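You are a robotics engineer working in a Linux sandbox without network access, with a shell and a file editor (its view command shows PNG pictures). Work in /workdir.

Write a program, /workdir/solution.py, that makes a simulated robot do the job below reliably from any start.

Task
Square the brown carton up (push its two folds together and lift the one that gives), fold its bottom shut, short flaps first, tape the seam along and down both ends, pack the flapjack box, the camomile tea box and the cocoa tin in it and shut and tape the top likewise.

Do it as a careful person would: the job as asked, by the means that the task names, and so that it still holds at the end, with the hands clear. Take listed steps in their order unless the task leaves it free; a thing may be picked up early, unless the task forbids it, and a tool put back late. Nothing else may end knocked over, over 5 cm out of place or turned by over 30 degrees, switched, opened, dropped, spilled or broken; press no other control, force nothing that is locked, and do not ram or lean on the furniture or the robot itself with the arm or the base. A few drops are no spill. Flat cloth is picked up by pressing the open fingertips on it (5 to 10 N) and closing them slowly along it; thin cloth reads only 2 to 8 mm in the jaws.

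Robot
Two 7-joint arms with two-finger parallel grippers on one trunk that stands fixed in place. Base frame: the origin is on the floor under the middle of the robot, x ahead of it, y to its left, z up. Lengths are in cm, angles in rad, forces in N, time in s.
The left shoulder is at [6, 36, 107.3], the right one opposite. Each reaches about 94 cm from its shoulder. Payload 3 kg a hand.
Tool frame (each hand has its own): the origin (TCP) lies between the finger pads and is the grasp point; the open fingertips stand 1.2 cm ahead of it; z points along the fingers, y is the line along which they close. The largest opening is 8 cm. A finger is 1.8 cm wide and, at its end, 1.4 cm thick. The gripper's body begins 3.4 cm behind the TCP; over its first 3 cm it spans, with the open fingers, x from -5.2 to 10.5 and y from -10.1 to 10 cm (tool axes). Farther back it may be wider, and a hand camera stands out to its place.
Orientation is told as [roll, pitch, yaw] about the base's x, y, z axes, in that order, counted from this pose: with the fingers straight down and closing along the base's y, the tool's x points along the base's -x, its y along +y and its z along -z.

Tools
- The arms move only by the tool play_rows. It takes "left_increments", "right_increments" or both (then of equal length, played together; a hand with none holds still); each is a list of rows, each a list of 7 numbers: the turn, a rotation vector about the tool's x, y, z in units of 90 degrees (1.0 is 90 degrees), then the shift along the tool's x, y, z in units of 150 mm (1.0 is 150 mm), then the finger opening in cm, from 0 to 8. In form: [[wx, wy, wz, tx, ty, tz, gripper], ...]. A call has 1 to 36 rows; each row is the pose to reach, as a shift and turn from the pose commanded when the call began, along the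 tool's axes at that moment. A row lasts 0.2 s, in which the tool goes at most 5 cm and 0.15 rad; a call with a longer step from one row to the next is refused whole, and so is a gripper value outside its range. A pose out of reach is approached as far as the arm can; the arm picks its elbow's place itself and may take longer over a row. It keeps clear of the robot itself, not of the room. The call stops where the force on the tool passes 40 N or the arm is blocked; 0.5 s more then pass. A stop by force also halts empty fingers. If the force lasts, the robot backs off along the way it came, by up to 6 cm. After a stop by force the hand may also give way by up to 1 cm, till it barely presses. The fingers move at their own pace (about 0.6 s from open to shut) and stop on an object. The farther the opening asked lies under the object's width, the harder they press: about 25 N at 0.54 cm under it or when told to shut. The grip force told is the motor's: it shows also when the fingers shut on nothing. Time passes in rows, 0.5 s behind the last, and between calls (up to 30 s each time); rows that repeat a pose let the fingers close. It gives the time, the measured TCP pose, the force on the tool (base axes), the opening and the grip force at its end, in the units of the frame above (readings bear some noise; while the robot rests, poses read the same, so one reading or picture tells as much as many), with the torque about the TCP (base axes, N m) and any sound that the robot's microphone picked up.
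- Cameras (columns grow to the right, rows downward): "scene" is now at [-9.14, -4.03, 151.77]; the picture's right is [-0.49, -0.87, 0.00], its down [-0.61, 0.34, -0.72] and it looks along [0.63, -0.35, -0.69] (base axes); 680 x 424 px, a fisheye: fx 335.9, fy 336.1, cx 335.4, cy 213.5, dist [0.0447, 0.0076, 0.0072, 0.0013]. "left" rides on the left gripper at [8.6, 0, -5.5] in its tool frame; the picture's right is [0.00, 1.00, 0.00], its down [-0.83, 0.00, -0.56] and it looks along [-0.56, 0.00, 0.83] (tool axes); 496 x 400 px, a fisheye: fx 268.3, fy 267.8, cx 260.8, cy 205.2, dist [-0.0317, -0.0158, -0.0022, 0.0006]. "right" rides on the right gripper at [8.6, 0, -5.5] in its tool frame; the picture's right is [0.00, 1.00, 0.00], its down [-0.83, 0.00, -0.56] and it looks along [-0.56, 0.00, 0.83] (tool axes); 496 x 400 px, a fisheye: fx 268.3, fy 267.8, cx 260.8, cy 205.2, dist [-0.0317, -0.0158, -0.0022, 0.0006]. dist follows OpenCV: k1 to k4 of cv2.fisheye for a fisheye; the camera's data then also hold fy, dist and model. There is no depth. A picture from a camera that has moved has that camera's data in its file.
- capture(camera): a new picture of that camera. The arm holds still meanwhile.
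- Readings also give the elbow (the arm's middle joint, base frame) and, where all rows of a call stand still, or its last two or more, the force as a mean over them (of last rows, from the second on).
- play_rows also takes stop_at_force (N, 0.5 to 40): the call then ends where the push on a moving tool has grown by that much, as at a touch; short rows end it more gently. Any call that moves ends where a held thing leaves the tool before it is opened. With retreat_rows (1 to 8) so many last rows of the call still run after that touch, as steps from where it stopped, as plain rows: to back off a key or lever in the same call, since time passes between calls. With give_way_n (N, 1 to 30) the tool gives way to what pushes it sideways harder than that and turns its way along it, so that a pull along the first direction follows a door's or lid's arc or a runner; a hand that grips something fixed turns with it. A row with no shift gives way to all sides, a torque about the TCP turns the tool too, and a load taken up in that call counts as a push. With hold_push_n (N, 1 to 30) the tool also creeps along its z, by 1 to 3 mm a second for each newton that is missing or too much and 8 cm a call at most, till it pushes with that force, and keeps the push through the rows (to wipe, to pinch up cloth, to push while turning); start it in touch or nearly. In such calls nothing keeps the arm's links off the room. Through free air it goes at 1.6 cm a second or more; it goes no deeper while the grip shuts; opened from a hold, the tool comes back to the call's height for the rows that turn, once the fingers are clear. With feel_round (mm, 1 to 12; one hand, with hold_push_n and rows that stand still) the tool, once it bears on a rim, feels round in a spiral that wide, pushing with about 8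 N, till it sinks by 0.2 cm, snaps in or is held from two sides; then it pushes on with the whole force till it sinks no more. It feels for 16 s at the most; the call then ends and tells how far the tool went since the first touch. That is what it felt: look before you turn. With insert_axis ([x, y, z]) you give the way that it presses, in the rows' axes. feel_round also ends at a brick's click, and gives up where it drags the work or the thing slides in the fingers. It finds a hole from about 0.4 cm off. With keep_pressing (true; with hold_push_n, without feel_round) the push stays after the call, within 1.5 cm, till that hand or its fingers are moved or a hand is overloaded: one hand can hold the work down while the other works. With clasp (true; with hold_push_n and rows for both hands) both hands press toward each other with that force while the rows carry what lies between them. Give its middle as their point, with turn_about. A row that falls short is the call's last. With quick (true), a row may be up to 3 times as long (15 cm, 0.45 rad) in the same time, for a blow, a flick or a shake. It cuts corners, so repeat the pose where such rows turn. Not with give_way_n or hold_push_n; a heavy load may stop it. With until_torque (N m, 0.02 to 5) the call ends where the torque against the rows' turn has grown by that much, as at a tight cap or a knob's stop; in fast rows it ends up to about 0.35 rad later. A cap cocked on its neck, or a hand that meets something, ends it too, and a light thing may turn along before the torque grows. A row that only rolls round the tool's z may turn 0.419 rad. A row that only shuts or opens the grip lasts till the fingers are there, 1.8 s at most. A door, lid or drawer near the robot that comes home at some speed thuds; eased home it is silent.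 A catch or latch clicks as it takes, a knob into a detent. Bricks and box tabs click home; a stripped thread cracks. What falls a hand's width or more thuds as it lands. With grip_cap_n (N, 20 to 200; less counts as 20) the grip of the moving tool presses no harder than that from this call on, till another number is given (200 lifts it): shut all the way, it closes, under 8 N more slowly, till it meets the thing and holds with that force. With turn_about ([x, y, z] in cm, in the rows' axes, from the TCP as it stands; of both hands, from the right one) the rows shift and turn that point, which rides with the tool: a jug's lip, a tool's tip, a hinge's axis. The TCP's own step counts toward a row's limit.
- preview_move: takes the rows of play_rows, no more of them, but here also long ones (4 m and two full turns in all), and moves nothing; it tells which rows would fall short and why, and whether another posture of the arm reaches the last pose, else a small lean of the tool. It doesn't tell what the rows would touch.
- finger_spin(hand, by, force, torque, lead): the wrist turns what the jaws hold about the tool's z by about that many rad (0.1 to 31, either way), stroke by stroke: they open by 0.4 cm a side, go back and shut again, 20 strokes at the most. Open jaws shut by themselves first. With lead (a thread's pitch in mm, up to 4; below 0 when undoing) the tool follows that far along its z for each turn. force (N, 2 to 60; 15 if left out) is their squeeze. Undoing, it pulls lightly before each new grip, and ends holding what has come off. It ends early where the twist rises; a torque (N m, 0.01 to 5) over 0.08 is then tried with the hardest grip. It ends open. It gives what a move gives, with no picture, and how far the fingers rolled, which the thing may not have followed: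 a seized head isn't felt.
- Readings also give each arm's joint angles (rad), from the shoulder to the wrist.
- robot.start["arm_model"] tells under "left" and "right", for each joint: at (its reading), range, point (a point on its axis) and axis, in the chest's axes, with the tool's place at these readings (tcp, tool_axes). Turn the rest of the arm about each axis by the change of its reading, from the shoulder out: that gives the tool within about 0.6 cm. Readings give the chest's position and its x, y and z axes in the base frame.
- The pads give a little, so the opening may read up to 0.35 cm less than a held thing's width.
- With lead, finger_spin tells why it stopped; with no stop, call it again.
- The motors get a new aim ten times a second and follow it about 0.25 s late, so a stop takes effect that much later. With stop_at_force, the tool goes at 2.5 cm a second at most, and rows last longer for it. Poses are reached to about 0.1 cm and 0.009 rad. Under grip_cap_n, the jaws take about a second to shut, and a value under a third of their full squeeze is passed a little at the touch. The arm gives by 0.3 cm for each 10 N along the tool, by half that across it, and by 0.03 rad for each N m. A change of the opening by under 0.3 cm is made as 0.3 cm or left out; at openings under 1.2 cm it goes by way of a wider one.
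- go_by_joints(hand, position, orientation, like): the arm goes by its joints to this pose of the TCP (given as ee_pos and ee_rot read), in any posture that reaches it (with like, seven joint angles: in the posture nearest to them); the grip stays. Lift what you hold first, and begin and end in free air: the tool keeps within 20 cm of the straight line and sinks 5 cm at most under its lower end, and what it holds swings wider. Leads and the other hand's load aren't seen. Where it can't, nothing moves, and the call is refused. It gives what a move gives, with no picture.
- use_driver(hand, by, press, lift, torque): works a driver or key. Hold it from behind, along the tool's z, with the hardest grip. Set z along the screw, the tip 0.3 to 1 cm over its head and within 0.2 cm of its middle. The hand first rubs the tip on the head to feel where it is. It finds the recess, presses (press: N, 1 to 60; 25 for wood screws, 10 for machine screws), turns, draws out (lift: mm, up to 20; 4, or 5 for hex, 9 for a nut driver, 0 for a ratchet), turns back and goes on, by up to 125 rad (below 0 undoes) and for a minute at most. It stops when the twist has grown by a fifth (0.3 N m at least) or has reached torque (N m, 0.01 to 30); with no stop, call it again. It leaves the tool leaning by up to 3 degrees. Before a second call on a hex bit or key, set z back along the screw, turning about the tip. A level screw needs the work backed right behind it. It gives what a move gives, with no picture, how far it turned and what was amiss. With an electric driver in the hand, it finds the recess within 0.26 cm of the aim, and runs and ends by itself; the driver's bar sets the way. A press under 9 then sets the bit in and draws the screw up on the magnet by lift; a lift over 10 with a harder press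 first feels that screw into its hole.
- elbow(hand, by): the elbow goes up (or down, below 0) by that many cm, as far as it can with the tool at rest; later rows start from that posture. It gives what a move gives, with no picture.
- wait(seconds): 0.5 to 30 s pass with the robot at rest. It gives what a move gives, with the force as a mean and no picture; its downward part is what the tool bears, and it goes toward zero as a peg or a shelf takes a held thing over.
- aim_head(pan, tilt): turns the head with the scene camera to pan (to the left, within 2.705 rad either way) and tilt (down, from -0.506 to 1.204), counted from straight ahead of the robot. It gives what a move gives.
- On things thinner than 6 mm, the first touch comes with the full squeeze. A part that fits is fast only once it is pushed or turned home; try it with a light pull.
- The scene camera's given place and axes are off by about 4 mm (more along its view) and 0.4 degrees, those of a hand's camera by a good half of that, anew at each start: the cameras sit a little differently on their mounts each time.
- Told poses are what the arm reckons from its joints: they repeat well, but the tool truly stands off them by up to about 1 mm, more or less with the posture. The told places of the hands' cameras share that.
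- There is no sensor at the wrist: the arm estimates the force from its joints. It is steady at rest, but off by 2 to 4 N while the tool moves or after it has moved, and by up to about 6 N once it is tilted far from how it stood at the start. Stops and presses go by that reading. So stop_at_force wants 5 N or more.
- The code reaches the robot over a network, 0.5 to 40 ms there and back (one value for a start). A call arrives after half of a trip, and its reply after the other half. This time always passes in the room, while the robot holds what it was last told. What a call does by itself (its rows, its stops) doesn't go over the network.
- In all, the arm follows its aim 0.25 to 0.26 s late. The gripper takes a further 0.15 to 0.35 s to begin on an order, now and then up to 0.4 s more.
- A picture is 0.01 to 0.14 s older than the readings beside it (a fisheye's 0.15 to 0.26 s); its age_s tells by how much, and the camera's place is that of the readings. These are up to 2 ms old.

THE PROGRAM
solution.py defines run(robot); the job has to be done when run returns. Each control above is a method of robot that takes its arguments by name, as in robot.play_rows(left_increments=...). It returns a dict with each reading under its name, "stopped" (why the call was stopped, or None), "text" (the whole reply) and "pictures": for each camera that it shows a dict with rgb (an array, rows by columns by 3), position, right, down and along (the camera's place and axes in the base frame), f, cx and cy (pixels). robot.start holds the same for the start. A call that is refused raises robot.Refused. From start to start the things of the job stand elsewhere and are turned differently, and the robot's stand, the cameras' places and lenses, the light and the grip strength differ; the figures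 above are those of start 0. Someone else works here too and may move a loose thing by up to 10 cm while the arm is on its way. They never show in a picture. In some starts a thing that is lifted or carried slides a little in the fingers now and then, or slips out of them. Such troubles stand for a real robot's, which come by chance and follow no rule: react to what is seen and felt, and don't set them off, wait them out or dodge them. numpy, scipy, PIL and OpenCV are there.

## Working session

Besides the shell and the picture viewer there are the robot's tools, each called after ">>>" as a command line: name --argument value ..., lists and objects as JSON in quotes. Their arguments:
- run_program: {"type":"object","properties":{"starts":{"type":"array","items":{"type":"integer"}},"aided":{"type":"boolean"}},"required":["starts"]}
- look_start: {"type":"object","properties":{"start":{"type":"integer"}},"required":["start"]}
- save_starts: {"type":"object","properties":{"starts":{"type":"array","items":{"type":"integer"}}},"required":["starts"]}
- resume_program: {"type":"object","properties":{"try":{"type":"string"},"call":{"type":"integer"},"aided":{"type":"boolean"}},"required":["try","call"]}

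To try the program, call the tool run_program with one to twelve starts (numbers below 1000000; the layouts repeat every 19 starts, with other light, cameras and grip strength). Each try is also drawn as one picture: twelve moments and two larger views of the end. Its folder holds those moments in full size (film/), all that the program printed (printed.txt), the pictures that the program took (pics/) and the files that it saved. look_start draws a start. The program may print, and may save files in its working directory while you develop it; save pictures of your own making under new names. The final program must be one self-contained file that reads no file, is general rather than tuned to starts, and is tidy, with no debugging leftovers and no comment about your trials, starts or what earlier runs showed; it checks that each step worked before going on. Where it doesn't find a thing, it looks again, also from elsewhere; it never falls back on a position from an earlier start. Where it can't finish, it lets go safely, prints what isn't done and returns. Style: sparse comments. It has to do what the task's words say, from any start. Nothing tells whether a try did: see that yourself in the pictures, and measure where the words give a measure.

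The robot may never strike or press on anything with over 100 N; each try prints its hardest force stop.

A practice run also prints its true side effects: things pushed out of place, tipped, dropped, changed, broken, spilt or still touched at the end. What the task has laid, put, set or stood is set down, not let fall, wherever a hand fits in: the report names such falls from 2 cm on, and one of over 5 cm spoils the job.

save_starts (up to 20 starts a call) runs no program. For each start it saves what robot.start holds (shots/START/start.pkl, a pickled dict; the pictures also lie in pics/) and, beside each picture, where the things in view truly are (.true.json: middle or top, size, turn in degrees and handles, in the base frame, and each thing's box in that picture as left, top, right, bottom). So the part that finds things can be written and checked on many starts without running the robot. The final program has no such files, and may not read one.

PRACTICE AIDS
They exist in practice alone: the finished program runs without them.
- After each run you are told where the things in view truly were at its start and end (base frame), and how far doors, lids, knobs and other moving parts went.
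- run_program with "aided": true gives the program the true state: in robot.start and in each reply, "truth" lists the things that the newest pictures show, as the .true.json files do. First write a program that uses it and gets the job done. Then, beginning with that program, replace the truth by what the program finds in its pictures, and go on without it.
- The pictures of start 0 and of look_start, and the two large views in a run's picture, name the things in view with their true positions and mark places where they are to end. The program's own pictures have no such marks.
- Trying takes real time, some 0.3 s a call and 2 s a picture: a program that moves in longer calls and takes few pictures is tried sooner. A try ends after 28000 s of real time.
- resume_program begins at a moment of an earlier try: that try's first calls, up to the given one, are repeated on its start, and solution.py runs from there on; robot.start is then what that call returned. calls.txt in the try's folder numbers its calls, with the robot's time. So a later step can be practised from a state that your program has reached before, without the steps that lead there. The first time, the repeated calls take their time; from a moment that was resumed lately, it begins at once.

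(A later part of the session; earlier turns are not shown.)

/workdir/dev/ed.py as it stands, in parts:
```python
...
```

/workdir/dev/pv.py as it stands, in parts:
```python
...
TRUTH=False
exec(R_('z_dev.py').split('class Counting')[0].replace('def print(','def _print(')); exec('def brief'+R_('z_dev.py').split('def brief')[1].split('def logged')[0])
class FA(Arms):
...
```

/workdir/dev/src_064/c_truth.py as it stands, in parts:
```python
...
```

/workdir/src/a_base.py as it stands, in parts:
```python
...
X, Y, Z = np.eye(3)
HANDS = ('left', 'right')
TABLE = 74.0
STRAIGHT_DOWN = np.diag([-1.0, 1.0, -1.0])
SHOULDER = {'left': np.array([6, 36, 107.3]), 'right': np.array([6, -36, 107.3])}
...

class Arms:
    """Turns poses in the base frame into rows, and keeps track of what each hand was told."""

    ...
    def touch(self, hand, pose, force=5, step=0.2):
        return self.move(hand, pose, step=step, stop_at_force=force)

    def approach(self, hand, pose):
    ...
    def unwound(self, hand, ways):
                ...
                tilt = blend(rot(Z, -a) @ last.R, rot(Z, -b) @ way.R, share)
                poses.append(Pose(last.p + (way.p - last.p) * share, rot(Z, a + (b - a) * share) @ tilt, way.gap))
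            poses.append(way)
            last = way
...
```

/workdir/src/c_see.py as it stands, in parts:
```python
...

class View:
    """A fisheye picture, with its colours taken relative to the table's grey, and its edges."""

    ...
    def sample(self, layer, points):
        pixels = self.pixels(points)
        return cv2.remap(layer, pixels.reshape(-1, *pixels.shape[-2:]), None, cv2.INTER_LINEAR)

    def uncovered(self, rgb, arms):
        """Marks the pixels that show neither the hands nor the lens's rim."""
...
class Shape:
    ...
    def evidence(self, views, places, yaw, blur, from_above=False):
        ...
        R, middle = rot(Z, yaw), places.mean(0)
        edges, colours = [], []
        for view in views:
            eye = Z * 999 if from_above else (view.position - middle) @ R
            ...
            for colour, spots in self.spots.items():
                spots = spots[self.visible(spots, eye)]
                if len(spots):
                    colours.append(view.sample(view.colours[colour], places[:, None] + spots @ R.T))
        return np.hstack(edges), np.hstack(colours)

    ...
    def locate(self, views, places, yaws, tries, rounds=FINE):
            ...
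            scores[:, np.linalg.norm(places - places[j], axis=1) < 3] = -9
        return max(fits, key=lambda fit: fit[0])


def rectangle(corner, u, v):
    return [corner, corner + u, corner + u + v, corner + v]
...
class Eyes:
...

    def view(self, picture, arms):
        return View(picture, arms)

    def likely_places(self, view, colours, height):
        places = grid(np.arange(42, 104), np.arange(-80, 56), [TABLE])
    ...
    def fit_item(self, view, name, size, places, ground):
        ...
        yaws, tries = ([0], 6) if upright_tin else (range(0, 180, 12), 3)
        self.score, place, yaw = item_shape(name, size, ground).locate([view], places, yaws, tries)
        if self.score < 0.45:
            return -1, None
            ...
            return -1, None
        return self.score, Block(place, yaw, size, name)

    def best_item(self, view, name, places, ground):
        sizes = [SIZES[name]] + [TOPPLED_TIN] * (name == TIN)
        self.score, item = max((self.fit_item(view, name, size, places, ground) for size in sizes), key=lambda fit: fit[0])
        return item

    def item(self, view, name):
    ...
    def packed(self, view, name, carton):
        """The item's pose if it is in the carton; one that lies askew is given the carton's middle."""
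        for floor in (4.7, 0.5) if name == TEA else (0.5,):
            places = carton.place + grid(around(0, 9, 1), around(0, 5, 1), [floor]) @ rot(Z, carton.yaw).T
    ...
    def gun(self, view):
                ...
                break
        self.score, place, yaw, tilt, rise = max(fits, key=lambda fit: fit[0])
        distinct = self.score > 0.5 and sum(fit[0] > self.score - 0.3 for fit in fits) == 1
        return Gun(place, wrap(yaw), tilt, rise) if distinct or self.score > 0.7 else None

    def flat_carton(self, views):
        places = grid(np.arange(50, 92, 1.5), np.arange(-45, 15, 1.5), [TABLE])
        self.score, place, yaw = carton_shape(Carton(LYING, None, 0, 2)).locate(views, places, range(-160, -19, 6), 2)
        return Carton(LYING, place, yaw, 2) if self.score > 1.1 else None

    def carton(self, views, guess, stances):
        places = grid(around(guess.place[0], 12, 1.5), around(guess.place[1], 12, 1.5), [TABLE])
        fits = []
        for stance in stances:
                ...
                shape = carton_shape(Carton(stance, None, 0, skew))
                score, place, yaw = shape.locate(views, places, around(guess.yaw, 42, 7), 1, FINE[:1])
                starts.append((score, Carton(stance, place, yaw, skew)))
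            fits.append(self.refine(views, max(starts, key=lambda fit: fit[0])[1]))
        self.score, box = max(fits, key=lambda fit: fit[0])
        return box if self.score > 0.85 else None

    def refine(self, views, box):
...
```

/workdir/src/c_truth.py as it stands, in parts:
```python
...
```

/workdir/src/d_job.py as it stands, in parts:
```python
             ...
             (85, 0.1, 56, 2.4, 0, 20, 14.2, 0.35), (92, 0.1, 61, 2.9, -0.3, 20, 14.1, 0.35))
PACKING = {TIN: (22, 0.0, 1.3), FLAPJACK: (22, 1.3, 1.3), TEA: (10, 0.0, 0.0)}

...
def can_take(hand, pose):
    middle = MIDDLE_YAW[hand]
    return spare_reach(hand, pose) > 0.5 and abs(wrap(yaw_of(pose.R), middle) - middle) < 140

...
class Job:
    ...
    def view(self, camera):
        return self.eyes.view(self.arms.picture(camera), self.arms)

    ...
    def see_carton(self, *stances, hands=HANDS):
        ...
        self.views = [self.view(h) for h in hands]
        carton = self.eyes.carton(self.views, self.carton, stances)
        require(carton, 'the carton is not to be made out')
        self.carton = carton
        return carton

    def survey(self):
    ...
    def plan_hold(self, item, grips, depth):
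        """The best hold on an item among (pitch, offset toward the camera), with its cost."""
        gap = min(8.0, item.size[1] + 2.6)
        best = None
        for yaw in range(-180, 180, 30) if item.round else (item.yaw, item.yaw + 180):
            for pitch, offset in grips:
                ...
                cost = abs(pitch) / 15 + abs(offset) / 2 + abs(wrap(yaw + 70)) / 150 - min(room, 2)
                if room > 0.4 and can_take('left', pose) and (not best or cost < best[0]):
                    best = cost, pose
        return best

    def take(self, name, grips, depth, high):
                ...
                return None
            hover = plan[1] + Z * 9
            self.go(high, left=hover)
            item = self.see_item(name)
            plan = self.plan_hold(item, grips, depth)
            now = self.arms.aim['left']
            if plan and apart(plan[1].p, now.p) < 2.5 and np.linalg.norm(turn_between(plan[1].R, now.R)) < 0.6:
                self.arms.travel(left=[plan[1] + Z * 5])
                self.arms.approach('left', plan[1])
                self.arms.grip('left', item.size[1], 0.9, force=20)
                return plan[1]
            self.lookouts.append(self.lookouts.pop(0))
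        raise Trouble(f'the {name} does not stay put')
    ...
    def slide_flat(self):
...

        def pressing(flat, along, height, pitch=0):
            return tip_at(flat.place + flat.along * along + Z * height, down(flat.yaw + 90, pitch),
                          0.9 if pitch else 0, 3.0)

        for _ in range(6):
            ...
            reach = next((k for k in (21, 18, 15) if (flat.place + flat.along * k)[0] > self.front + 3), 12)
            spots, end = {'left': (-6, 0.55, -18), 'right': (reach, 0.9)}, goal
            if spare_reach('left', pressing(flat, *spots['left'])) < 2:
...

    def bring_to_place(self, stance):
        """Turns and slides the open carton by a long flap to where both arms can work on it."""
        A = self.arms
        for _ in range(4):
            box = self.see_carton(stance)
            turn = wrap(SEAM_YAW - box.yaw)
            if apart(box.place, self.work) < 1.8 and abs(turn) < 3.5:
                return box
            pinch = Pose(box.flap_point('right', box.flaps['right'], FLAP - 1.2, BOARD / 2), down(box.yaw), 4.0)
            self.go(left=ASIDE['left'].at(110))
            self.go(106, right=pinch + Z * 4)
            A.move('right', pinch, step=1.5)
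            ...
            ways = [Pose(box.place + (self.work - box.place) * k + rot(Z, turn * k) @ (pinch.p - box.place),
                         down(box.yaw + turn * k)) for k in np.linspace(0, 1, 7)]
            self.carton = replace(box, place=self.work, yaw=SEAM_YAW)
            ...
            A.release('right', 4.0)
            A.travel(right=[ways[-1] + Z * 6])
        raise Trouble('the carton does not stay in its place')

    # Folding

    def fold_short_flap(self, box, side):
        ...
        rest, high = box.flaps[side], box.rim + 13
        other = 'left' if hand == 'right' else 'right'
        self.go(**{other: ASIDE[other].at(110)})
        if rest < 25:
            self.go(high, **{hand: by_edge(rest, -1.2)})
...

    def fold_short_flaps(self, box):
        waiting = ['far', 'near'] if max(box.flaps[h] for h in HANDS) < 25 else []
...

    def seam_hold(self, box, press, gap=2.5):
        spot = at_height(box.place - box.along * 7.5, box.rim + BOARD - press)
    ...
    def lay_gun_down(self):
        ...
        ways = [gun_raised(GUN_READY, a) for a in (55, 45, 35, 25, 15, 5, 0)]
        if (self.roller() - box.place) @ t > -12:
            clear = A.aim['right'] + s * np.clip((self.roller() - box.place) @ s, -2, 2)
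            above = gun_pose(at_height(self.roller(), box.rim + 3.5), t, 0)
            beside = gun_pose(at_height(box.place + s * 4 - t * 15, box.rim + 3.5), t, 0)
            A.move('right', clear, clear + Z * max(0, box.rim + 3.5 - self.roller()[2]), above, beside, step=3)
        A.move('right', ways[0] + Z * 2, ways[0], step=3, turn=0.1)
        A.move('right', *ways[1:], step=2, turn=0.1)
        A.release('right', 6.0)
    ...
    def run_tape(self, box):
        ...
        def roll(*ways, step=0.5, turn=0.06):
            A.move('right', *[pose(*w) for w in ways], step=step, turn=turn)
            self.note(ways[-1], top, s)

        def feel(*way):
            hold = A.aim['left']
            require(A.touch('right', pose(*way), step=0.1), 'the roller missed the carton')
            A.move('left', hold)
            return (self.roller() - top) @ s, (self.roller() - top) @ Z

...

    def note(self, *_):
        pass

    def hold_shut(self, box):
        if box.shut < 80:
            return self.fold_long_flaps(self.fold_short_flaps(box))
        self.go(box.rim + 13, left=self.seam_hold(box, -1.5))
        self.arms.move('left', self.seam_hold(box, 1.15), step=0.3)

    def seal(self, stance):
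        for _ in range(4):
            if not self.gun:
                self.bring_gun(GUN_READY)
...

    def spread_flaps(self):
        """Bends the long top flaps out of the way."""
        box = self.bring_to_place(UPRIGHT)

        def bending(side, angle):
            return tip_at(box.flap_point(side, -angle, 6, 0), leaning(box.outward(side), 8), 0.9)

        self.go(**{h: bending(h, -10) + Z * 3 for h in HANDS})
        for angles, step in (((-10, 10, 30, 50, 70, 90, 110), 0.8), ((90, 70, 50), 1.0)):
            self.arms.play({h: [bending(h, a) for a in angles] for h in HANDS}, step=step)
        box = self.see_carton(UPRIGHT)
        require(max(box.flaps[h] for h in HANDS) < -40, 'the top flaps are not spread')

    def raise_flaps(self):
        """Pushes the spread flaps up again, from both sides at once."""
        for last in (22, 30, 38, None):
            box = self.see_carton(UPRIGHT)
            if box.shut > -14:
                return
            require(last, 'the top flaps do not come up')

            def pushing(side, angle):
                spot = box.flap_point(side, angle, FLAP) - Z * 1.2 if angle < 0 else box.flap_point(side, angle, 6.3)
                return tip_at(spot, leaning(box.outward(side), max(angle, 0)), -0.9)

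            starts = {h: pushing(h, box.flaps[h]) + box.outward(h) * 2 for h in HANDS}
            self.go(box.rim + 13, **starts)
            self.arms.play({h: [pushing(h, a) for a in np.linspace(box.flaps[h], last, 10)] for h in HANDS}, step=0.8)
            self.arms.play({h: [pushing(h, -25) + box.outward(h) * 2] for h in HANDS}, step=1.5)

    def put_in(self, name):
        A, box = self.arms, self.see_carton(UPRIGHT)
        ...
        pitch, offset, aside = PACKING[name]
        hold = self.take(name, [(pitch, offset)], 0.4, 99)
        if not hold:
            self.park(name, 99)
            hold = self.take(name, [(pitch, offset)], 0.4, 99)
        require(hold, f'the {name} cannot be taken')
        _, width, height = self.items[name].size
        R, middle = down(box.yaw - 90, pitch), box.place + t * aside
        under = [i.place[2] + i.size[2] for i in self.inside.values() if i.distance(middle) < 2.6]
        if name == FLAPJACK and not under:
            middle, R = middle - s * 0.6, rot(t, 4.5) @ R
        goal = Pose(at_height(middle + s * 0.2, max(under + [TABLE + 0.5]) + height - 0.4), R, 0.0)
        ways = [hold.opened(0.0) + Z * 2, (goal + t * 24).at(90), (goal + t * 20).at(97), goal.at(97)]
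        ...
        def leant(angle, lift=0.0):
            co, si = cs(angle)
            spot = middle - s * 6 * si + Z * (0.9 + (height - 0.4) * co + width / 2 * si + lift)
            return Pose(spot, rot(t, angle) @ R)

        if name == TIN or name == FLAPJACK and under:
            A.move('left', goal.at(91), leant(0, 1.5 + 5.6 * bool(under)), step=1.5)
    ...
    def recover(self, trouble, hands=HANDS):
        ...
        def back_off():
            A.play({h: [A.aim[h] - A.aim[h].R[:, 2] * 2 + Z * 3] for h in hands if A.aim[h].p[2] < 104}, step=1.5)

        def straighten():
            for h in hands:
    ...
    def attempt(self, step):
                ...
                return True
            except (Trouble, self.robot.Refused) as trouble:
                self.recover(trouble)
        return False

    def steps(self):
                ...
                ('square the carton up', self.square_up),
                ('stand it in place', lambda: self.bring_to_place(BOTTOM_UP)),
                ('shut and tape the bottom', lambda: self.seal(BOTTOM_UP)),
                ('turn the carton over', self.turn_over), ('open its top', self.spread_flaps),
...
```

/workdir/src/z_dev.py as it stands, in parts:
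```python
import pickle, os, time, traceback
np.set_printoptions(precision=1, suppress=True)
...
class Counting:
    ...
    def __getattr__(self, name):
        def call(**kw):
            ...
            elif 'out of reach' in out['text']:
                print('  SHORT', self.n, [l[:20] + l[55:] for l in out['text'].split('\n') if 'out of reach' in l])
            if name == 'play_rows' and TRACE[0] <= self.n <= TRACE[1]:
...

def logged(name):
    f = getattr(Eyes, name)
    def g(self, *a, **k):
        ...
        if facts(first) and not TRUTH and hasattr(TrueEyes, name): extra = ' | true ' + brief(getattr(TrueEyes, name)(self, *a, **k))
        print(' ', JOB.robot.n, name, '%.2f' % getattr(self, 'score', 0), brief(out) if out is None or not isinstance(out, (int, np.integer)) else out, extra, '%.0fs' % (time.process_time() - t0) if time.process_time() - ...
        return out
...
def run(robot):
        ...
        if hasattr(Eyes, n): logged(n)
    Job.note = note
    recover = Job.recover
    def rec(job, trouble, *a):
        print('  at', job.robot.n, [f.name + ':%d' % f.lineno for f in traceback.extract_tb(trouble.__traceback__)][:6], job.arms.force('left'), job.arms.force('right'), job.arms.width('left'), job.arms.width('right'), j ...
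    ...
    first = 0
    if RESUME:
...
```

View /tmp/a.png

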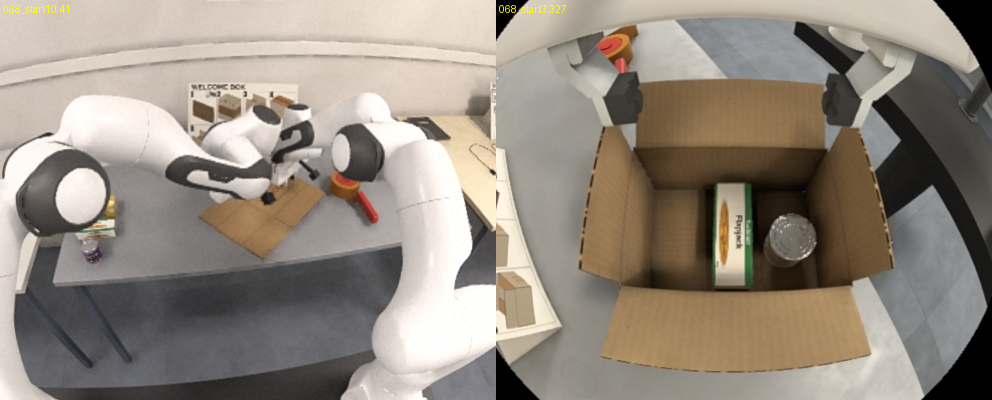

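```bash
cd /workdir && cat > /tmp/t.py <<'E'
import sys; sys.path.insert(0,'/workdir/dev')
exec(open('src/a_base.py').read()+open('src/b_things.py').read()+open('src/c_see.py').read()+open('src/d_job.py').read())
import kin
it=Block(V(82.8,-2.9,74),5,SIZES[TEA],TEA)
for yaw in (5,185):
  for pitch in (0,-12,-25,20):
    for off in (0,3,-3):
        p=Pose(it.place-toward(yaw)*off+Z*3.3,down(yaw,pitch),7.8)
        if spare_reach('left',p)>-1:
            r=[]
            for dz in (0,9):
                S=kin.K['left'].sols(p.p+Z*dz,p.R,8); r.append([round(q[3],2) for q in S][:2])
            print(yaw,pitch,off,round(spare_reach('left',p),1),round(spare_reach('left',p+Z*9),1),can_take('left',p),round(clearance(p,[]),1),r)
E
python /tmp/t.py; sed -n 31,75p runs/068_start12/log.txt | grep -v "^  at\|Trouble" | cut -c1-150 | tail -14; grep -h -B3 -A3 "blocked" runs/064*/log.txt | cut -c1-250 | head -24
```

```text
5 -25 0 -0.8 0.4 False 2.3 [[np.float64(0.48), np.float64(0.45)], [np.float64(0.83), np.float64(0.78)]]
5 -25 3 1.6 2.8 True 2.3 [[np.float64(0.98), np.float64(0.93)], [np.float64(1.1), np.float64(1.05)]]
185 20 -3 0.7 1.7 True 2.4 [[np.float64(0.85), np.float64(0.82)], [np.float64(0.97), np.float64(0.95)]]
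  SHORT 93 ['left hand out of rean: row 2 (row 2: the arm is stretched; short by 0.6 cm and 0.07 rad)']
  98 item 0.81 camo (82.4,-4.0) 182 h4.8  | true camo (83.0,-2.9) 4 h4.8 
  SHORT 99 ['left hand out of rean: row 3 (row 3: the arm is stretched; short by 1.1 cm and 0.122 rad)']
  SHORT 102 ['left hand out of rean: row 2 (row 2: the arm is stretched; short by 1.3 cm and 0.0 rad)']
  105 item 0.81 camo (82.5,-4.0) 2 h4.8  | true camo (83.0,-2.9) 4 h4.8 
  SHORT 106 ['left hand out of rean: row 2 (row 2: the arm is stretched; short by 0.7 cm and 0.07 rad)']
  SHORT 109 ['left hand out of rean: row 2 (row 2: the arm is stretched; short by 0.7 cm and 0.0 rad)']
  112 item 0.80 camo (82.5,-4.0) 182 h4.8  | true camo (83.0,-2.9) 4 h4.8 
  115 item 1.31 camo (83.0,-3.0) 4 h4.8  | true camo (83.0,-2.9) 4 h4.8 
    grip left 5.08 17.7
== 2 square the carton up 122
  125 flat_carton 1.31 lying (70.0,-23.6) -64.9 sk2   | true lying (70.3,-23.4) -65.0 sk2  
  132 flat_carton 1.27 lying (62.3,-11.9) -62.4 sk2   | true lying (62.4,-11.4) -63.0 sk2  
  139 flat_carton 1.29 lying (66.1,-9.9) -93.3 sk2   | true lying (66.3,-9.7) -93.0 sk2  
  250 carton 1.18 upright (62.3,-3.5) -27.6 sk89 r-58 l-54 f0 n-2  | true upright (62.2,-3.3) -29.0 sk87 r-58 l-56 n-0 f-1 
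  254 item 0.81 flap (74.9,33.0) 90 h4.2  | true flap (75.0,33.1) 90 h4.2 
    grip left 4.6 22.3
  STOP 260 stopped in row 11 (left hand): the arm was blocked (forearm on something outside); the commanded pose is now t
  at 260 ['pack:1395', 'put_in:1381', 'set_down:873', 'touch:201', 'move:195', 'play:177'] [-0.5 -0.8 -2.5] [-0.2  2.8 -1.1] 4.6 7.98 [63.5 -2.8 79.1] [ 56.  -42.  108.1]
Trouble: stopped in row 11 (left hand): the arm was blocked (forearm on something outside); the commanded pose is now the measured one
  STOP 262 stopped in row 3 (left hand): the arm was blocked (forearm on something outside); the commanded pose is now th
  267 packed 0.94 flap (62.5,-4.6) 62 h4.2  
  271 carton 1.15 upright (62.4,-3.8) -28.7 sk88 r-56 l-54 f2 n6  | true upright (62.2,-3.6) -30.0 sk87 r-57 l-56 n1 f-1 4s
  275 item 0.91 camo (66.5,32.7) 101 h4.8  | true camo (66.6,32.8) 100 h4.8 
--
  266 carton 1.14 upright (61.9,-3.2) -28.0 sk86 r-56 l-54 f2 n6  | true upright (62.0,-3.1) -28.0 sk88 r-58 l-57 n-0 f0 4s
  270 item 0.71 flap (75.1,25.9) 90 h4.2  | true flap (75.0,26.1) 90 h4.2 
    grip left 4.6 18.0
  STOP 276 stopped in row 12 (left hand): the arm was blocked (forearm on something outside); the commanded pose is now t
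  at 276 ['pack:1395', 'put_in:1381', 'set_down:873', 'touch:201', 'move:195', 'play:177'] [-1.2 -0.5 -3.7] [ 0.2 -0.6  0.6] 4.6 8.0 [63.1 -2.6 78.9] [ 56.  -41.9 108.1]
Trouble: stopped in row 12 (left hand): the arm was blocked (forearm on something outside); the commanded pose is now the measured one
  STOP 278 stopped in row 4 (left hand): the arm was blocked (forearm on something outside); the commanded pose is now th
  283 packed 0.87 flap (62.5,-4.4) 62 h4.2  
  287 carton 1.06 upright (62.1,-3.0) -28.0 sk88 r-56 l-51 f4 n3  | true upright (62.0,-3.3) -29.0 sk88 r-57 l-57 n1 f0 4s
  291 item 0.87 camo (67.0,25.7) 100 h4.8  | true camo (66.8,25.9) 100 h4.8 
--
  249 carton 1.13 upright (61.3,-2.8) -27.4 sk89 r-58 l-54 f4 n4  | true upright (61.6,-3.0) -28.0 sk88 r-58 l-57 n0 f-0 
  253 item 0.90 flap (75.0,32.9) 90 h4.2  | true flap (75.1,32.8) 90 h4.2 
```

```bash
cd /workdir && cp -r src dev/src_068 && cat > /tmp/e.py <<'E'
exec(open('dev/ed.py').read())
edit('a_base.py',
("HANDS = ('left', 'right')\n", "HANDS = ('left', 'right')\nOTHER = {'left': 'right', 'right': 'left'}\n"),
("""        return self.move(hand, pose, step=step, stop_at_force=force)
""", """        \"\"\"Goes on till it feels something. A stop relaxes the other hand too, so that one presses again.\"\"\"
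        other = self.aim[OTHER[hand]]
        touched = self.move(hand, pose, step=step, stop_at_force=force)
        if np.linalg.norm(other.p - self.aim[OTHER[hand]].p) > 0.2:
            self.move(OTHER[hand], other)
        return touched
"""),
("""                poses.append(Pose(last.p + (way.p - last.p) * share, rot(Z, a + (b - a) * share) @ tilt, way.gap))
""", """                pose = Pose(last.p + (way.p - last.p) * share, rot(Z, a + (b - a) * share) @ tilt, way.gap)
                poses.append(within_reach(hand, pose))
"""),
("""class Arms:
""", """def within_reach(hand, pose):
    return pose + unit(at_height(SHOULDER[hand] - pose.p, 0)) * max(0, 4 - spare_reach(hand, pose))


class Arms:
"""))
edit('c_see.py',
("""        edges, colours = [], []
        for view in views:""", """        edges, colours = [np.zeros((len(places), 1))], [np.zeros((len(places), 1))]
        for view in views:"""),
("""        pixels = self.pixels(points)
        return cv2.remap(""", """        pixels = self.pixels(points)
        if not pixels.size:
            return np.zeros(np.atleast_2d(pixels[..., 0]).shape + layer.shape[2:])
        return cv2.remap("""),
("""                spots = spots[self.visible(spots, eye)]
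                if len(spots):
                    colours.append(view.sample(view.colours[colour], places[:, None] + spots @ R.T))
""", """                spots = spots[self.visible(spots, eye)]
                colours.append(view.sample(view.colours[colour], places[:, None] + spots @ R.T))
"""),
("""        self.score, place, yaw = item_shape(name, size, ground).locate([view], places, yaws, tries)
        if self.score < 0.45:""", """        score, place, yaw = item_shape(name, size, ground).locate([view], places, yaws, tries)
        if score < 0.45:"""),
("return self.score, Block(place", "return score, Block(place"),
("""        self.score, item = max((self.fit_item(view, name, size, places, ground) for size in sizes), key=lambda fit: fit[0])
        return item
""", """        return best(self.fit_item(view, name, size, places, ground) for size in sizes)[1]
"""),
("for floor in (4.7, 0.5) if name == TEA else (0.5,):", "for floor in (5.3, 0.5) if name == FLAPJACK else (0.5,):"),
("""        self.score, place, yaw, tilt, rise = max(fits, key=lambda fit: fit[0])
        distinct = self.score > 0.5 and sum(fit[0] > self.score - 0.3 for fit in fits) == 1
        return Gun(place, wrap(yaw), tilt, rise) if distinct or self.score > 0.7 else None
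""", """        score, place, yaw, tilt, rise = best(fits)
        distinct = score > 0.5 and sum(fit[0] > score - 0.3 for fit in fits) == 1
        return Gun(place, wrap(yaw), tilt, rise) if distinct or score > 0.7 else None
"""),
("""        self.score, place, yaw = carton_shape(Carton(LYING, None, 0, 2)).locate(views, places, range(-160, -19, 6), 2)
        return Carton(LYING, place, yaw, 2) if self.score > 1.1 else None
""", """        score, place, yaw = carton_shape(Carton(LYING, None, 0, 2)).locate(views, places, range(-160, -19, 6), 2)
        return Carton(LYING, place, yaw, 2) if score > 1.1 else None
"""),
("""    def carton(self, views, guess, stances):
        places = grid(around(guess.place[0], 12, 1.5), around(guess.place[1], 12, 1.5), [TABLE])
""", """    def carton(self, views, guess, stances, spread=1):
        places = grid(around(guess.place[0], 12 * spread, 1.5), around(guess.place[1], 12 * spread, 1.5), [TABLE])
"""),
("around(guess.yaw, 42, 7), 1, FINE[:1])", "around(guess.yaw, 42 * spread, 7), 1, FINE[:1])"),
("""            fits.append(self.refine(views, max(starts, key=lambda fit: fit[0])[1]))
        self.score, box = max(fits, key=lambda fit: fit[0])
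        return box if self.score > 0.85 else None
""", """            fits.append(self.refine(views, best(starts)[1]))
        score, box = best(fits)
        return box if score > 0.85 else None
"""),
("        return max(fits, key=lambda fit: fit[0])\n\n\ndef rectangle", "        return best(fits)\n\n\ndef rectangle"),
("""class View:
""", """def best(fits):
    return max(fits, key=lambda fit: fit[0])


class View:
"""),
("""    def view(self, picture, arms):
        return View(picture, arms)

""", ""))
edit('d_job.py',
("self.eyes.view(self.arms.picture(camera), self.arms)", "View(self.arms.picture(camera), self.arms)"),
("PACKING = {TIN: (22, 0.0, 1.3), FLAPJACK: (22, 1.3, 1.3), TEA: (10, 0.0, 0.0)}",
 "# The hand's pitch, its offset along the thing, and its offset from the seam.\nPACKING = {TIN: (22, 0.0, 1.3), TEA: (17, 1.3, 1.3), FLAPJACK: (10, 0.0, 0.0)}\nPACKING_DEPTH = 0.3"),
("spare_reach(hand, pose) > 0.5 and", "spare_reach(hand, pose) > 1 and"),
("""        carton = self.eyes.carton(self.views, self.carton, stances)
        require(carton, 'the carton is not to be made out')
        self.carton = carton
        return carton
""", """        self.carton = self.eyes.carton(self.views, self.carton, stances) or self.search(
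            'carton', lambda view: self.eyes.carton([*self.views, view], self.carton, stances, 2), hands)
        return self.carton
"""),
("""        best = None
        for yaw in range""", """        holds = []
        for yaw in range"""),
("""                if room > 0.4 and can_take('left', pose) and (not best or cost < best[0]):
                    best = cost, pose
        return best
""", """                cost += np.linalg.norm(turn_between(pose.R, self.arms.aim['left'].R)) / 6
                if room > 0.4 and can_take('left', pose):
                    holds.append((-cost, pose))
        return best(holds)[1] if holds else None
"""),
("toward the camera), with its cost.", "toward the camera), or None."),
("""            hover = plan[1] + Z * 9
            self.go(high, left=hover)
""", """            self.go(high, left=plan + Z * 9)
"""),
("""            if plan and apart(plan[1].p, now.p) < 2.5 and np.linalg.norm(turn_between(plan[1].R, now.R)) < 0.6:
                self.arms.travel(left=[plan[1] + Z * 5])
                self.arms.approach('left', plan[1])
                self.arms.grip('left', item.size[1], 0.9, force=20)
                return plan[1]
""", """            if plan and apart(plan.p, now.p) < 2.5 and np.linalg.norm(turn_between(plan.R, now.R)) < 0.6:
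                self.arms.travel(left=[plan + Z * 5])
                self.arms.approach('left', plan)
                self.arms.grip('left', item.size[1], 0.9, force=20)
                return plan
"""),
("""        def pressing(flat, along, height, pitch=0):
            return tip_at(flat.place + flat.along * along + Z * height, down(flat.yaw + 90, pitch),
                          0.9 if pitch else 0, 3.0)
""", """        def pressing(flat, along, height, swing=90, pitch=0):
            return tip_at(flat.place + flat.along * along + Z * height, down(flat.yaw + swing, pitch),
                          0.9 if pitch else 0, 3.0)
"""),
("spots, end = {'left': (-6, 0.55, -18), 'right': (reach, 0.9)}, goal",
 "spots, end = {'left': (-6, 0.55, -36 - (flat.yaw + goal.yaw) / 2, -18), 'right': (reach, 0.9)}, goal"),
("""    def bring_to_place(self, stance):
""", """    def bring_to_place(self, box):
"""),
("""            box = self.see_carton(stance)
            turn = wrap(SEAM_YAW - box.yaw)
""", """            turn = wrap(SEAM_YAW - box.yaw)
"""),
("""            A.travel(right=[ways[-1] + Z * 6])
        raise Trouble('the carton does not stay in its place')
""", """            A.travel(right=[ways[-1] + Z * 6])
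            box = self.see_carton(box.stance)
        raise Trouble('the carton does not stay in its place')
"""),
("""        other = 'left' if hand == 'right' else 'right'
        self.go(**{other: ASIDE[other].at(110)})
""", """        self.go(**{OTHER[hand]: ASIDE[OTHER[hand]].at(110)})
"""),
(("    def fold_short_flaps(self, box):", "    def seam_hold"), """    def bend_out(self, box, angle):
        \"\"\"Bends both long flaps outward at once, so that the carton stays where it is.\"\"\"
        def bending(side, angle):
            return tip_at(box.flap_point(side, angle, 6, 0), leaning(box.outward(side), 8), 0.9)

        first = {h: np.clip(box.flaps[h] + 8, 10, 18) for h in HANDS}
        self.go(**{h: bending(h, first[h]) + Z * 3 for h in HANDS})
        self.arms.play({h: [bending(h, a) for a in np.linspace(first[h], angle, 7)] for h in HANDS}, step=0.8)
        self.arms.play({h: [bending(h, angle * k) for k in (0.82, 0.64, 0.45)] for h in HANDS}, step=1.0)
        return self.see_carton(box.stance)

    def fold_short_flaps(self, box):
        waiting = ['far', 'near']
        for _ in range(5):
            if max(box.flaps[h] for h in HANDS) > 4:
                box = self.bend_out(box, -28)
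            self.fold_short_flap(box, waiting.pop(0))
            box = self.see_carton(box.stance)
            waiting = waiting or [side for side in ('far', 'near') if box.flaps[side] < 47]
            if not waiting:
                return box
        raise Trouble('a short flap does not stay folded')

"""),
("""        if (self.roller() - box.place) @ t > -12:
            clear = A.aim['right'] + s * np.clip((self.roller() - box.place) @ s, -2, 2)
            above = gun_pose(at_height(self.roller(), box.rim + 3.5), t, 0)
            beside = gun_pose(at_height(box.place + s * 4 - t * 15, box.rim + 3.5), t, 0)
            A.move('right', clear, clear + Z * max(0, box.rim + 3.5 - self.roller()[2]), above, beside, step=3)
""", """        if (self.roller() - box.place) @ t > -12:
            tail = A.aim['right'].R @ rot(Y, -GUN_PITCH) @ X
            lean = np.clip(np.degrees(np.arctan2(-tail @ s, tail @ Z)), -50, 36)
            clear = self.roller() + s * np.clip((self.roller() - box.place) @ s, -2, 2)
            A.move('right', gun_pose(clear, t, lean), gun_pose(at_height(clear, box.rim + 3.5), t, lean / 4),
                   gun_pose(at_height(box.place + s * 4 - t * 15, box.rim + 3.5), t, 0), step=3)
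"""),
("""            self.note(ways[-1], top, s)
""", ""),
("""            hold = A.aim['left']
            require(A.touch('right', pose(*way), step=0.1), 'the roller missed the carton')
            A.move('left', hold)
""", """            require(A.touch('right', pose(*way), step=0.1), 'the roller missed the carton')
"""),
(("    def note(self", "    def seal"), """    def hold_shut(self, box):
        if max(box.flaps[h] for h in HANDS) < 25:
            box = self.bring_to_place(self.fold_short_flaps(self.bring_to_place(box)))
        if box.shut < 80:
            return self.fold_long_flaps(box)
        self.go(box.rim + 13, left=self.seam_hold(box, -1.5))
        self.arms.move('left', self.seam_hold(box, 1.15), step=0.3)

"""),
(("    def spread_flaps(self):", "    def put_in"), """    def spread_flaps(self):
        \"\"\"Bends the long top flaps out of the way.\"\"\"
        box = self.see_carton(UPRIGHT)
        if box.shut > -25:
            box = self.bring_to_place(box)
        box = self.bend_out(box, -110)
        require(max(box.flaps[h] for h in HANDS) < -40, 'the top flaps are not spread')

    def raise_flaps(self):
        \"\"\"Pushes the spread flaps nearly upright again, from both sides at once.\"\"\"
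        pushes = dict.fromkeys(HANDS, 8)
        for _ in range(5):
            box = self.see_carton(UPRIGHT)
            if box.shut > -18:
                return

            def pushing(side, angle):
                spot = box.flap_point(side, angle, FLAP) - Z * 1.2 if angle < 0 else box.flap_point(side, angle, 6.3)
                return tip_at(spot, leaning(box.outward(side), max(angle, 0)), -0.9)

            pushes = {h: pushes[h] + 7 * (box.flaps[h] <= -18) for h in HANDS}
            self.go(box.rim + 13, **{h: pushing(h, box.flaps[h]) + box.outward(h) * 2 for h in HANDS})
            strokes = {h: [pushing(h, a) for a in np.linspace(box.flaps[h], pushes[h], 10)] for h in HANDS}
            self.arms.play(strokes, step=0.8)
            self.arms.play({h: [pushing(h, -25) + box.outward(h) * 2] for h in HANDS}, step=1.5)
        raise Trouble('the top flaps do not come up')

"""),
("""        hold = self.take(name, [(pitch, offset)], 0.4, 99)
        if not hold:
            self.park(name, 99)
            hold = self.take(name, [(pitch, offset)], 0.4, 99)
""", """        hold = self.take(name, [(pitch, offset)], PACKING_DEPTH, 99)
        if not hold:
            self.park(name, 99)
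            hold = self.take(name, [(pitch, offset)], PACKING_DEPTH, 99)
"""),
("""        _, width, height = self.items[name].size
""", """        width, height = self.items[name].size[1], self.items[name].size[2] - PACKING_DEPTH
"""),
("""        if name == FLAPJACK and not under:
            middle, R = middle - s * 0.6, rot(t, 4.5) @ R
""", ""),
("max(under + [TABLE + 0.5]) + height - 0.4)", "max(under + [TABLE + 0.5]) + height)"),
("(0.9 + (height - 0.4) * co", "(0.9 + height * co"),
("name == TIN or name == FLAPJACK and under", "name == TIN or name == TEA and under"),
("""            A.play({h: [A.aim[h] - A.aim[h].R[:, 2] * 2 + Z * 3] for h in hands if A.aim[h].p[2] < 104}, step=1.5)
""", """            A.play({h: [A.aim[h] - A.aim[h].R[:, 2] * 2 + Z * 3] for h in hands if A.aim[h].p[2] < 104}, step=1.5)
            A.play({h: [within_reach(h, A.aim[h].at(max(A.aim[h].p[2], 90)))] for h in hands}, step=2)
"""),
("""                ('stand it in place', lambda: self.bring_to_place(BOTTOM_UP)),
""", ""),
("""            except (Trouble, self.robot.Refused) as trouble:
                self.recover(trouble)
        return False""", """            except Exception as trouble:
                self.recover(trouble)
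        return False"""),
)
E
python /tmp/e.py && grep -n "def best\|best = \|self.score" src/*.py
```

```text
src/c_see.py:17:def best(fits):
src/c_see.py:189:            scores = np.array([self.scores(views, places, y, blur) for y in yaws])
src/c_see.py:198:        scores = np.array([self.scores(views, places, y, 3.0, np.ptp(places, axis=0).max() > 25) for y in yaws])
src/c_see.py:301:    def best_item(self, view, name, places, ground):
```

```bash
cd /workdir && cat > /tmp/e.py <<'E'
exec(open('dev/ed.py').read())
edit('d_job.py',
("""            pinch = Pose(box.flap_point('right', box.flaps['right'], FLAP - 1.2, BOARD / 2), down(box.yaw), 4.0)
""", """            angle = box.flaps['right']
            pinch = Pose(box.flap_point('right', angle, FLAP - 1.2, BOARD / 2),
                         rot(box.along, -angle * (abs(angle) > 5)) @ down(box.yaw), 4.0)
"""),
("self.go(106, right=pinch + Z * 4)", "self.go(106, right=pinch - pinch.R[:, 2] * 4)"),
("down(box.yaw + turn * k)) for k in np.linspace(0, 1, 7)]", "rot(Z, turn * k) @ pinch.R) for k in np.linspace(0, 1, 7)]"),
)
edit('z_dev.py',
("'%.2f' % getattr(self, 'score', 0)", "'%.2f' % SCORE[0]"),
("def logged(name):", """SCORE, _best = [0], best


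def best(fits):
    out = _best(fits); SCORE[0] = out[0]
    return out


def logged(name):"""),
("    Job.note = note\n", """    move = Arms.move
    def mv(A, *a, **k):
        out = move(A, *a, **k); f = sys._getframe(1)
        if f.f_code.co_name == 'roll': note(JOB, f.f_locals['ways'][-1], f.f_back.f_locals['top'], f.f_back.f_locals['s'])
        if f.f_code.co_name == 'touch' and f.f_back.f_code.co_name in ('set_down', 'stand_up'):
            print('    set down %.2f off' % (A.measured(a[0]).p[2] - a[1].p[2] - (1.2 if a[0] == 'left' else 2.5)), A.force(a[0]))
        return out
    Arms.move = mv
"""),
("import pickle, os, time, traceback", "import pickle, os, sys, time, traceback"),
(("    first = 0\n", "    print('DONE'"), """    first = 0
    if RESUME:
        first = RESUME['stage']
        for k, v in eval(RESUME['state'], {**globals(), 'array': np.array, 'np': np}).items(): setattr(job, k, v)
        for h in HANDS: job.arms.aim[h].gap = job.arms.width(h) if job.arms.width(h) < 7.7 else 8.0
    for i, (name, step) in enumerate(job.steps()):
        if i < first or i > LAST: continue
        job.robot.stage = name
        with np.printoptions(precision=3):
            state = repr({k: v for k, v in vars(job).items() if k not in ('robot', 'arms', 'eyes', 'views', 'lookouts', 'unload')})
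        open('stages.txt', 'a').write(repr(dict(stage=i, call=job.robot.n, state=state)) + '\\n')
        print('==', i, name, job.robot.n)
        if not job.attempt(step):
            print('FAILED', name); return
"""),
("print('  at', job.robot.n, [f.name + ':%d' % f.lineno for f in traceback.extract_tb(trouble.__traceback__)][:6]",
 "print('  at', job.robot.n, type(trouble).__name__, [f.name + ':%d' % f.lineno for f in traceback.extract_tb(trouble.__traceback__)][:8]"),
("[l[:20] + l[55:] for l", "[l[:6] + l[22:] for l"),
)
E
python /tmp/e.py && python mk.py --final && python -m pyflakes solution.py 2>&1 | head; awk 'length>120' solution.py | wc -l; python mk.py && sed -n 1,25p dev/t_gun.py; cat dev/pv.py | head -30
```

```text
python3.13: No module named pyflakes
3
exec(open('/workdir/dev/pv.py').read())
from multiprocessing import Pool
def one(f):
    v=mk(f); t=TE.gun(v); t0=time.time()
    fits=[(*gun_shape(*k).locate([v],EY.likely_places(v,["red"],18 if k[1]<0 else 4.4),range(-180,180,10),2),k) for k in GUN_STANCES]
    sc,p,y,k=max(fits,key=lambda x:x[0])
    return '%s %s best %s %s'%(f[14:-10],' '.join('%.2f'%x[0] for x in fits),k,'true %d err %.1f,%.1f %.1f'%(t.tilt,*(p-t.place)[:2],wrap(y-t.yaw)) if t and p is not None else 'no truth')+' %.0fs'%(time.time()-t0)
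F=[]
for a in sys.argv[1:]:
    if ':' in a: run,a=a.split(':')
    F.append(find(run,a))
print('\n'.join(Pool(2).map(one,F)))
import sys,glob,pickle,os,time,json; sys.path.insert(0,'/workdir/dev')
from v import loadp,find,tile
R_=lambda f: open('/workdir/src/'+f).read()
exec(R_('a_base.py')+R_('b_things.py')+R_('c_see.py'))
TRUTH=False
exec(R_('z_dev.py').split('class Counting')[0].replace('def print(','def _print(')); exec('def brief'+R_('z_dev.py').split('def brief')[1].split('def logged')[0])
class FA(Arms):
    def __init__(self,r): self.reply=r
def mk(f):
    p=loadp(f); v=View(p,FA(p['reply'])); v.pic=p; v.file=f; return v
def files(pat): return sorted(glob.glob('/workdir/runs/'+pat))
TE=TrueEyes()
EY=Eyes()
def draw(v,shape,place,yaw,im=None,col=(0,255,0)):
    im=v.pic['rgb'].copy() if im is None else im; R=rot(Z,yaw); P=shape.edges[:,0]; P=P[shape.visible(P,(v.position-place)@R)]
    for x,y in v.pixels(place+P@R.T): cv2.circle(im,(int(x*16),int(y*16)),10,col,-1,cv2.LINE_AA,4)
    return im
def up(im): return np.ascontiguousarray(im[::-1,::-1])
def truth_at(v):
    return v
```

```bash
cd /workdir && grep -l Traceback runs/068*/printed.txt; for d in runs/068*; do echo $d $(ls $d/*.pkl | tail -1); done; cat > /tmp/t.py <<'E'
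exec(open('/workdir/dev/pv.py').read())
for d in sorted(glob.glob('/workdir/runs/068*')):
    f=sorted(glob.glob(d+'/*_right.pkl'))[-1]
    v=mk(f); print(f[-30:], EY.gun(v))
v=mk(find('068_start3',327)); print(EY.packed(v,FLAPJACK,Carton(UPRIGHT,V(62.2,-3.3,74),-28)), EY.packed(v,TEA,Carton(UPRIGHT,V(62.2,-3.3,74),-28)))
vs=[mk(find('068_start3',n)) for n in (291,292)]
t=time.time(); print(EY.carton(vs,Carton(UPRIGHT,V(75,13,74),30),[UPRIGHT],2),time.time()-t)
E
python /tmp/t.py
```

```text
runs/068_start4/printed.txt
runs/068_start9/printed.txt
runs/068_start10 runs/068_start10/449_scene.pkl
runs/068_start11 runs/068_start11/251_scene.pkl
runs/068_start12 runs/068_start12/614_scene.pkl
runs/068_start3 runs/068_start3/528_scene.pkl
runs/068_start4 runs/068_start4/195_right.pkl
runs/068_start7 runs/068_start7/406_scene.pkl
runs/068_start8 runs/068_start8/402_scene.pkl
runs/068_start9 runs/068_start9/593_right.pkl
runs/068_start10/448_right.pkl None
runs/068_start11/207_right.pkl Gun(place=array([ 65.9, -43.5,  74. ]), yaw=np.float64(-99.4), tilt=0, rise=0)
runs/068_start12/613_right.pkl None
/runs/068_start3/527_right.pkl None
/runs/068_start4/195_right.pkl Gun(place=array([ 78. , -33.9,  74. ]), yaw=np.float64(-59.099999999999994), tilt=180, rise=4)
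/runs/068_start7/402_right.pkl None
/runs/068_start8/401_right.pkl None
/runs/068_start9/593_right.pkl Gun(place=array([ 49.8, -35.9,  74. ]), yaw=np.float64(77.30000000000001), tilt=180, rise=4)
Block(place=array([62.4, -3.3, 79.3]), yaw=np.float64(63.2), size=(13.0, 4.6, 4.2), name='flapjack box') None
Carton(stance='upright', place=array([62.1, -3.2, 74. ]), yaw=np.float64(-28.4), skew=np.float64(87.0), flaps={'right': np.float64(-55.5), 'left': np.float64(-57.0), 'far': np.float64(4.5), 'near': np.float64(1.5)}) 4.278438568115234
```

```bash
cd /workdir
python mk.py
```

```text
(no output)
```

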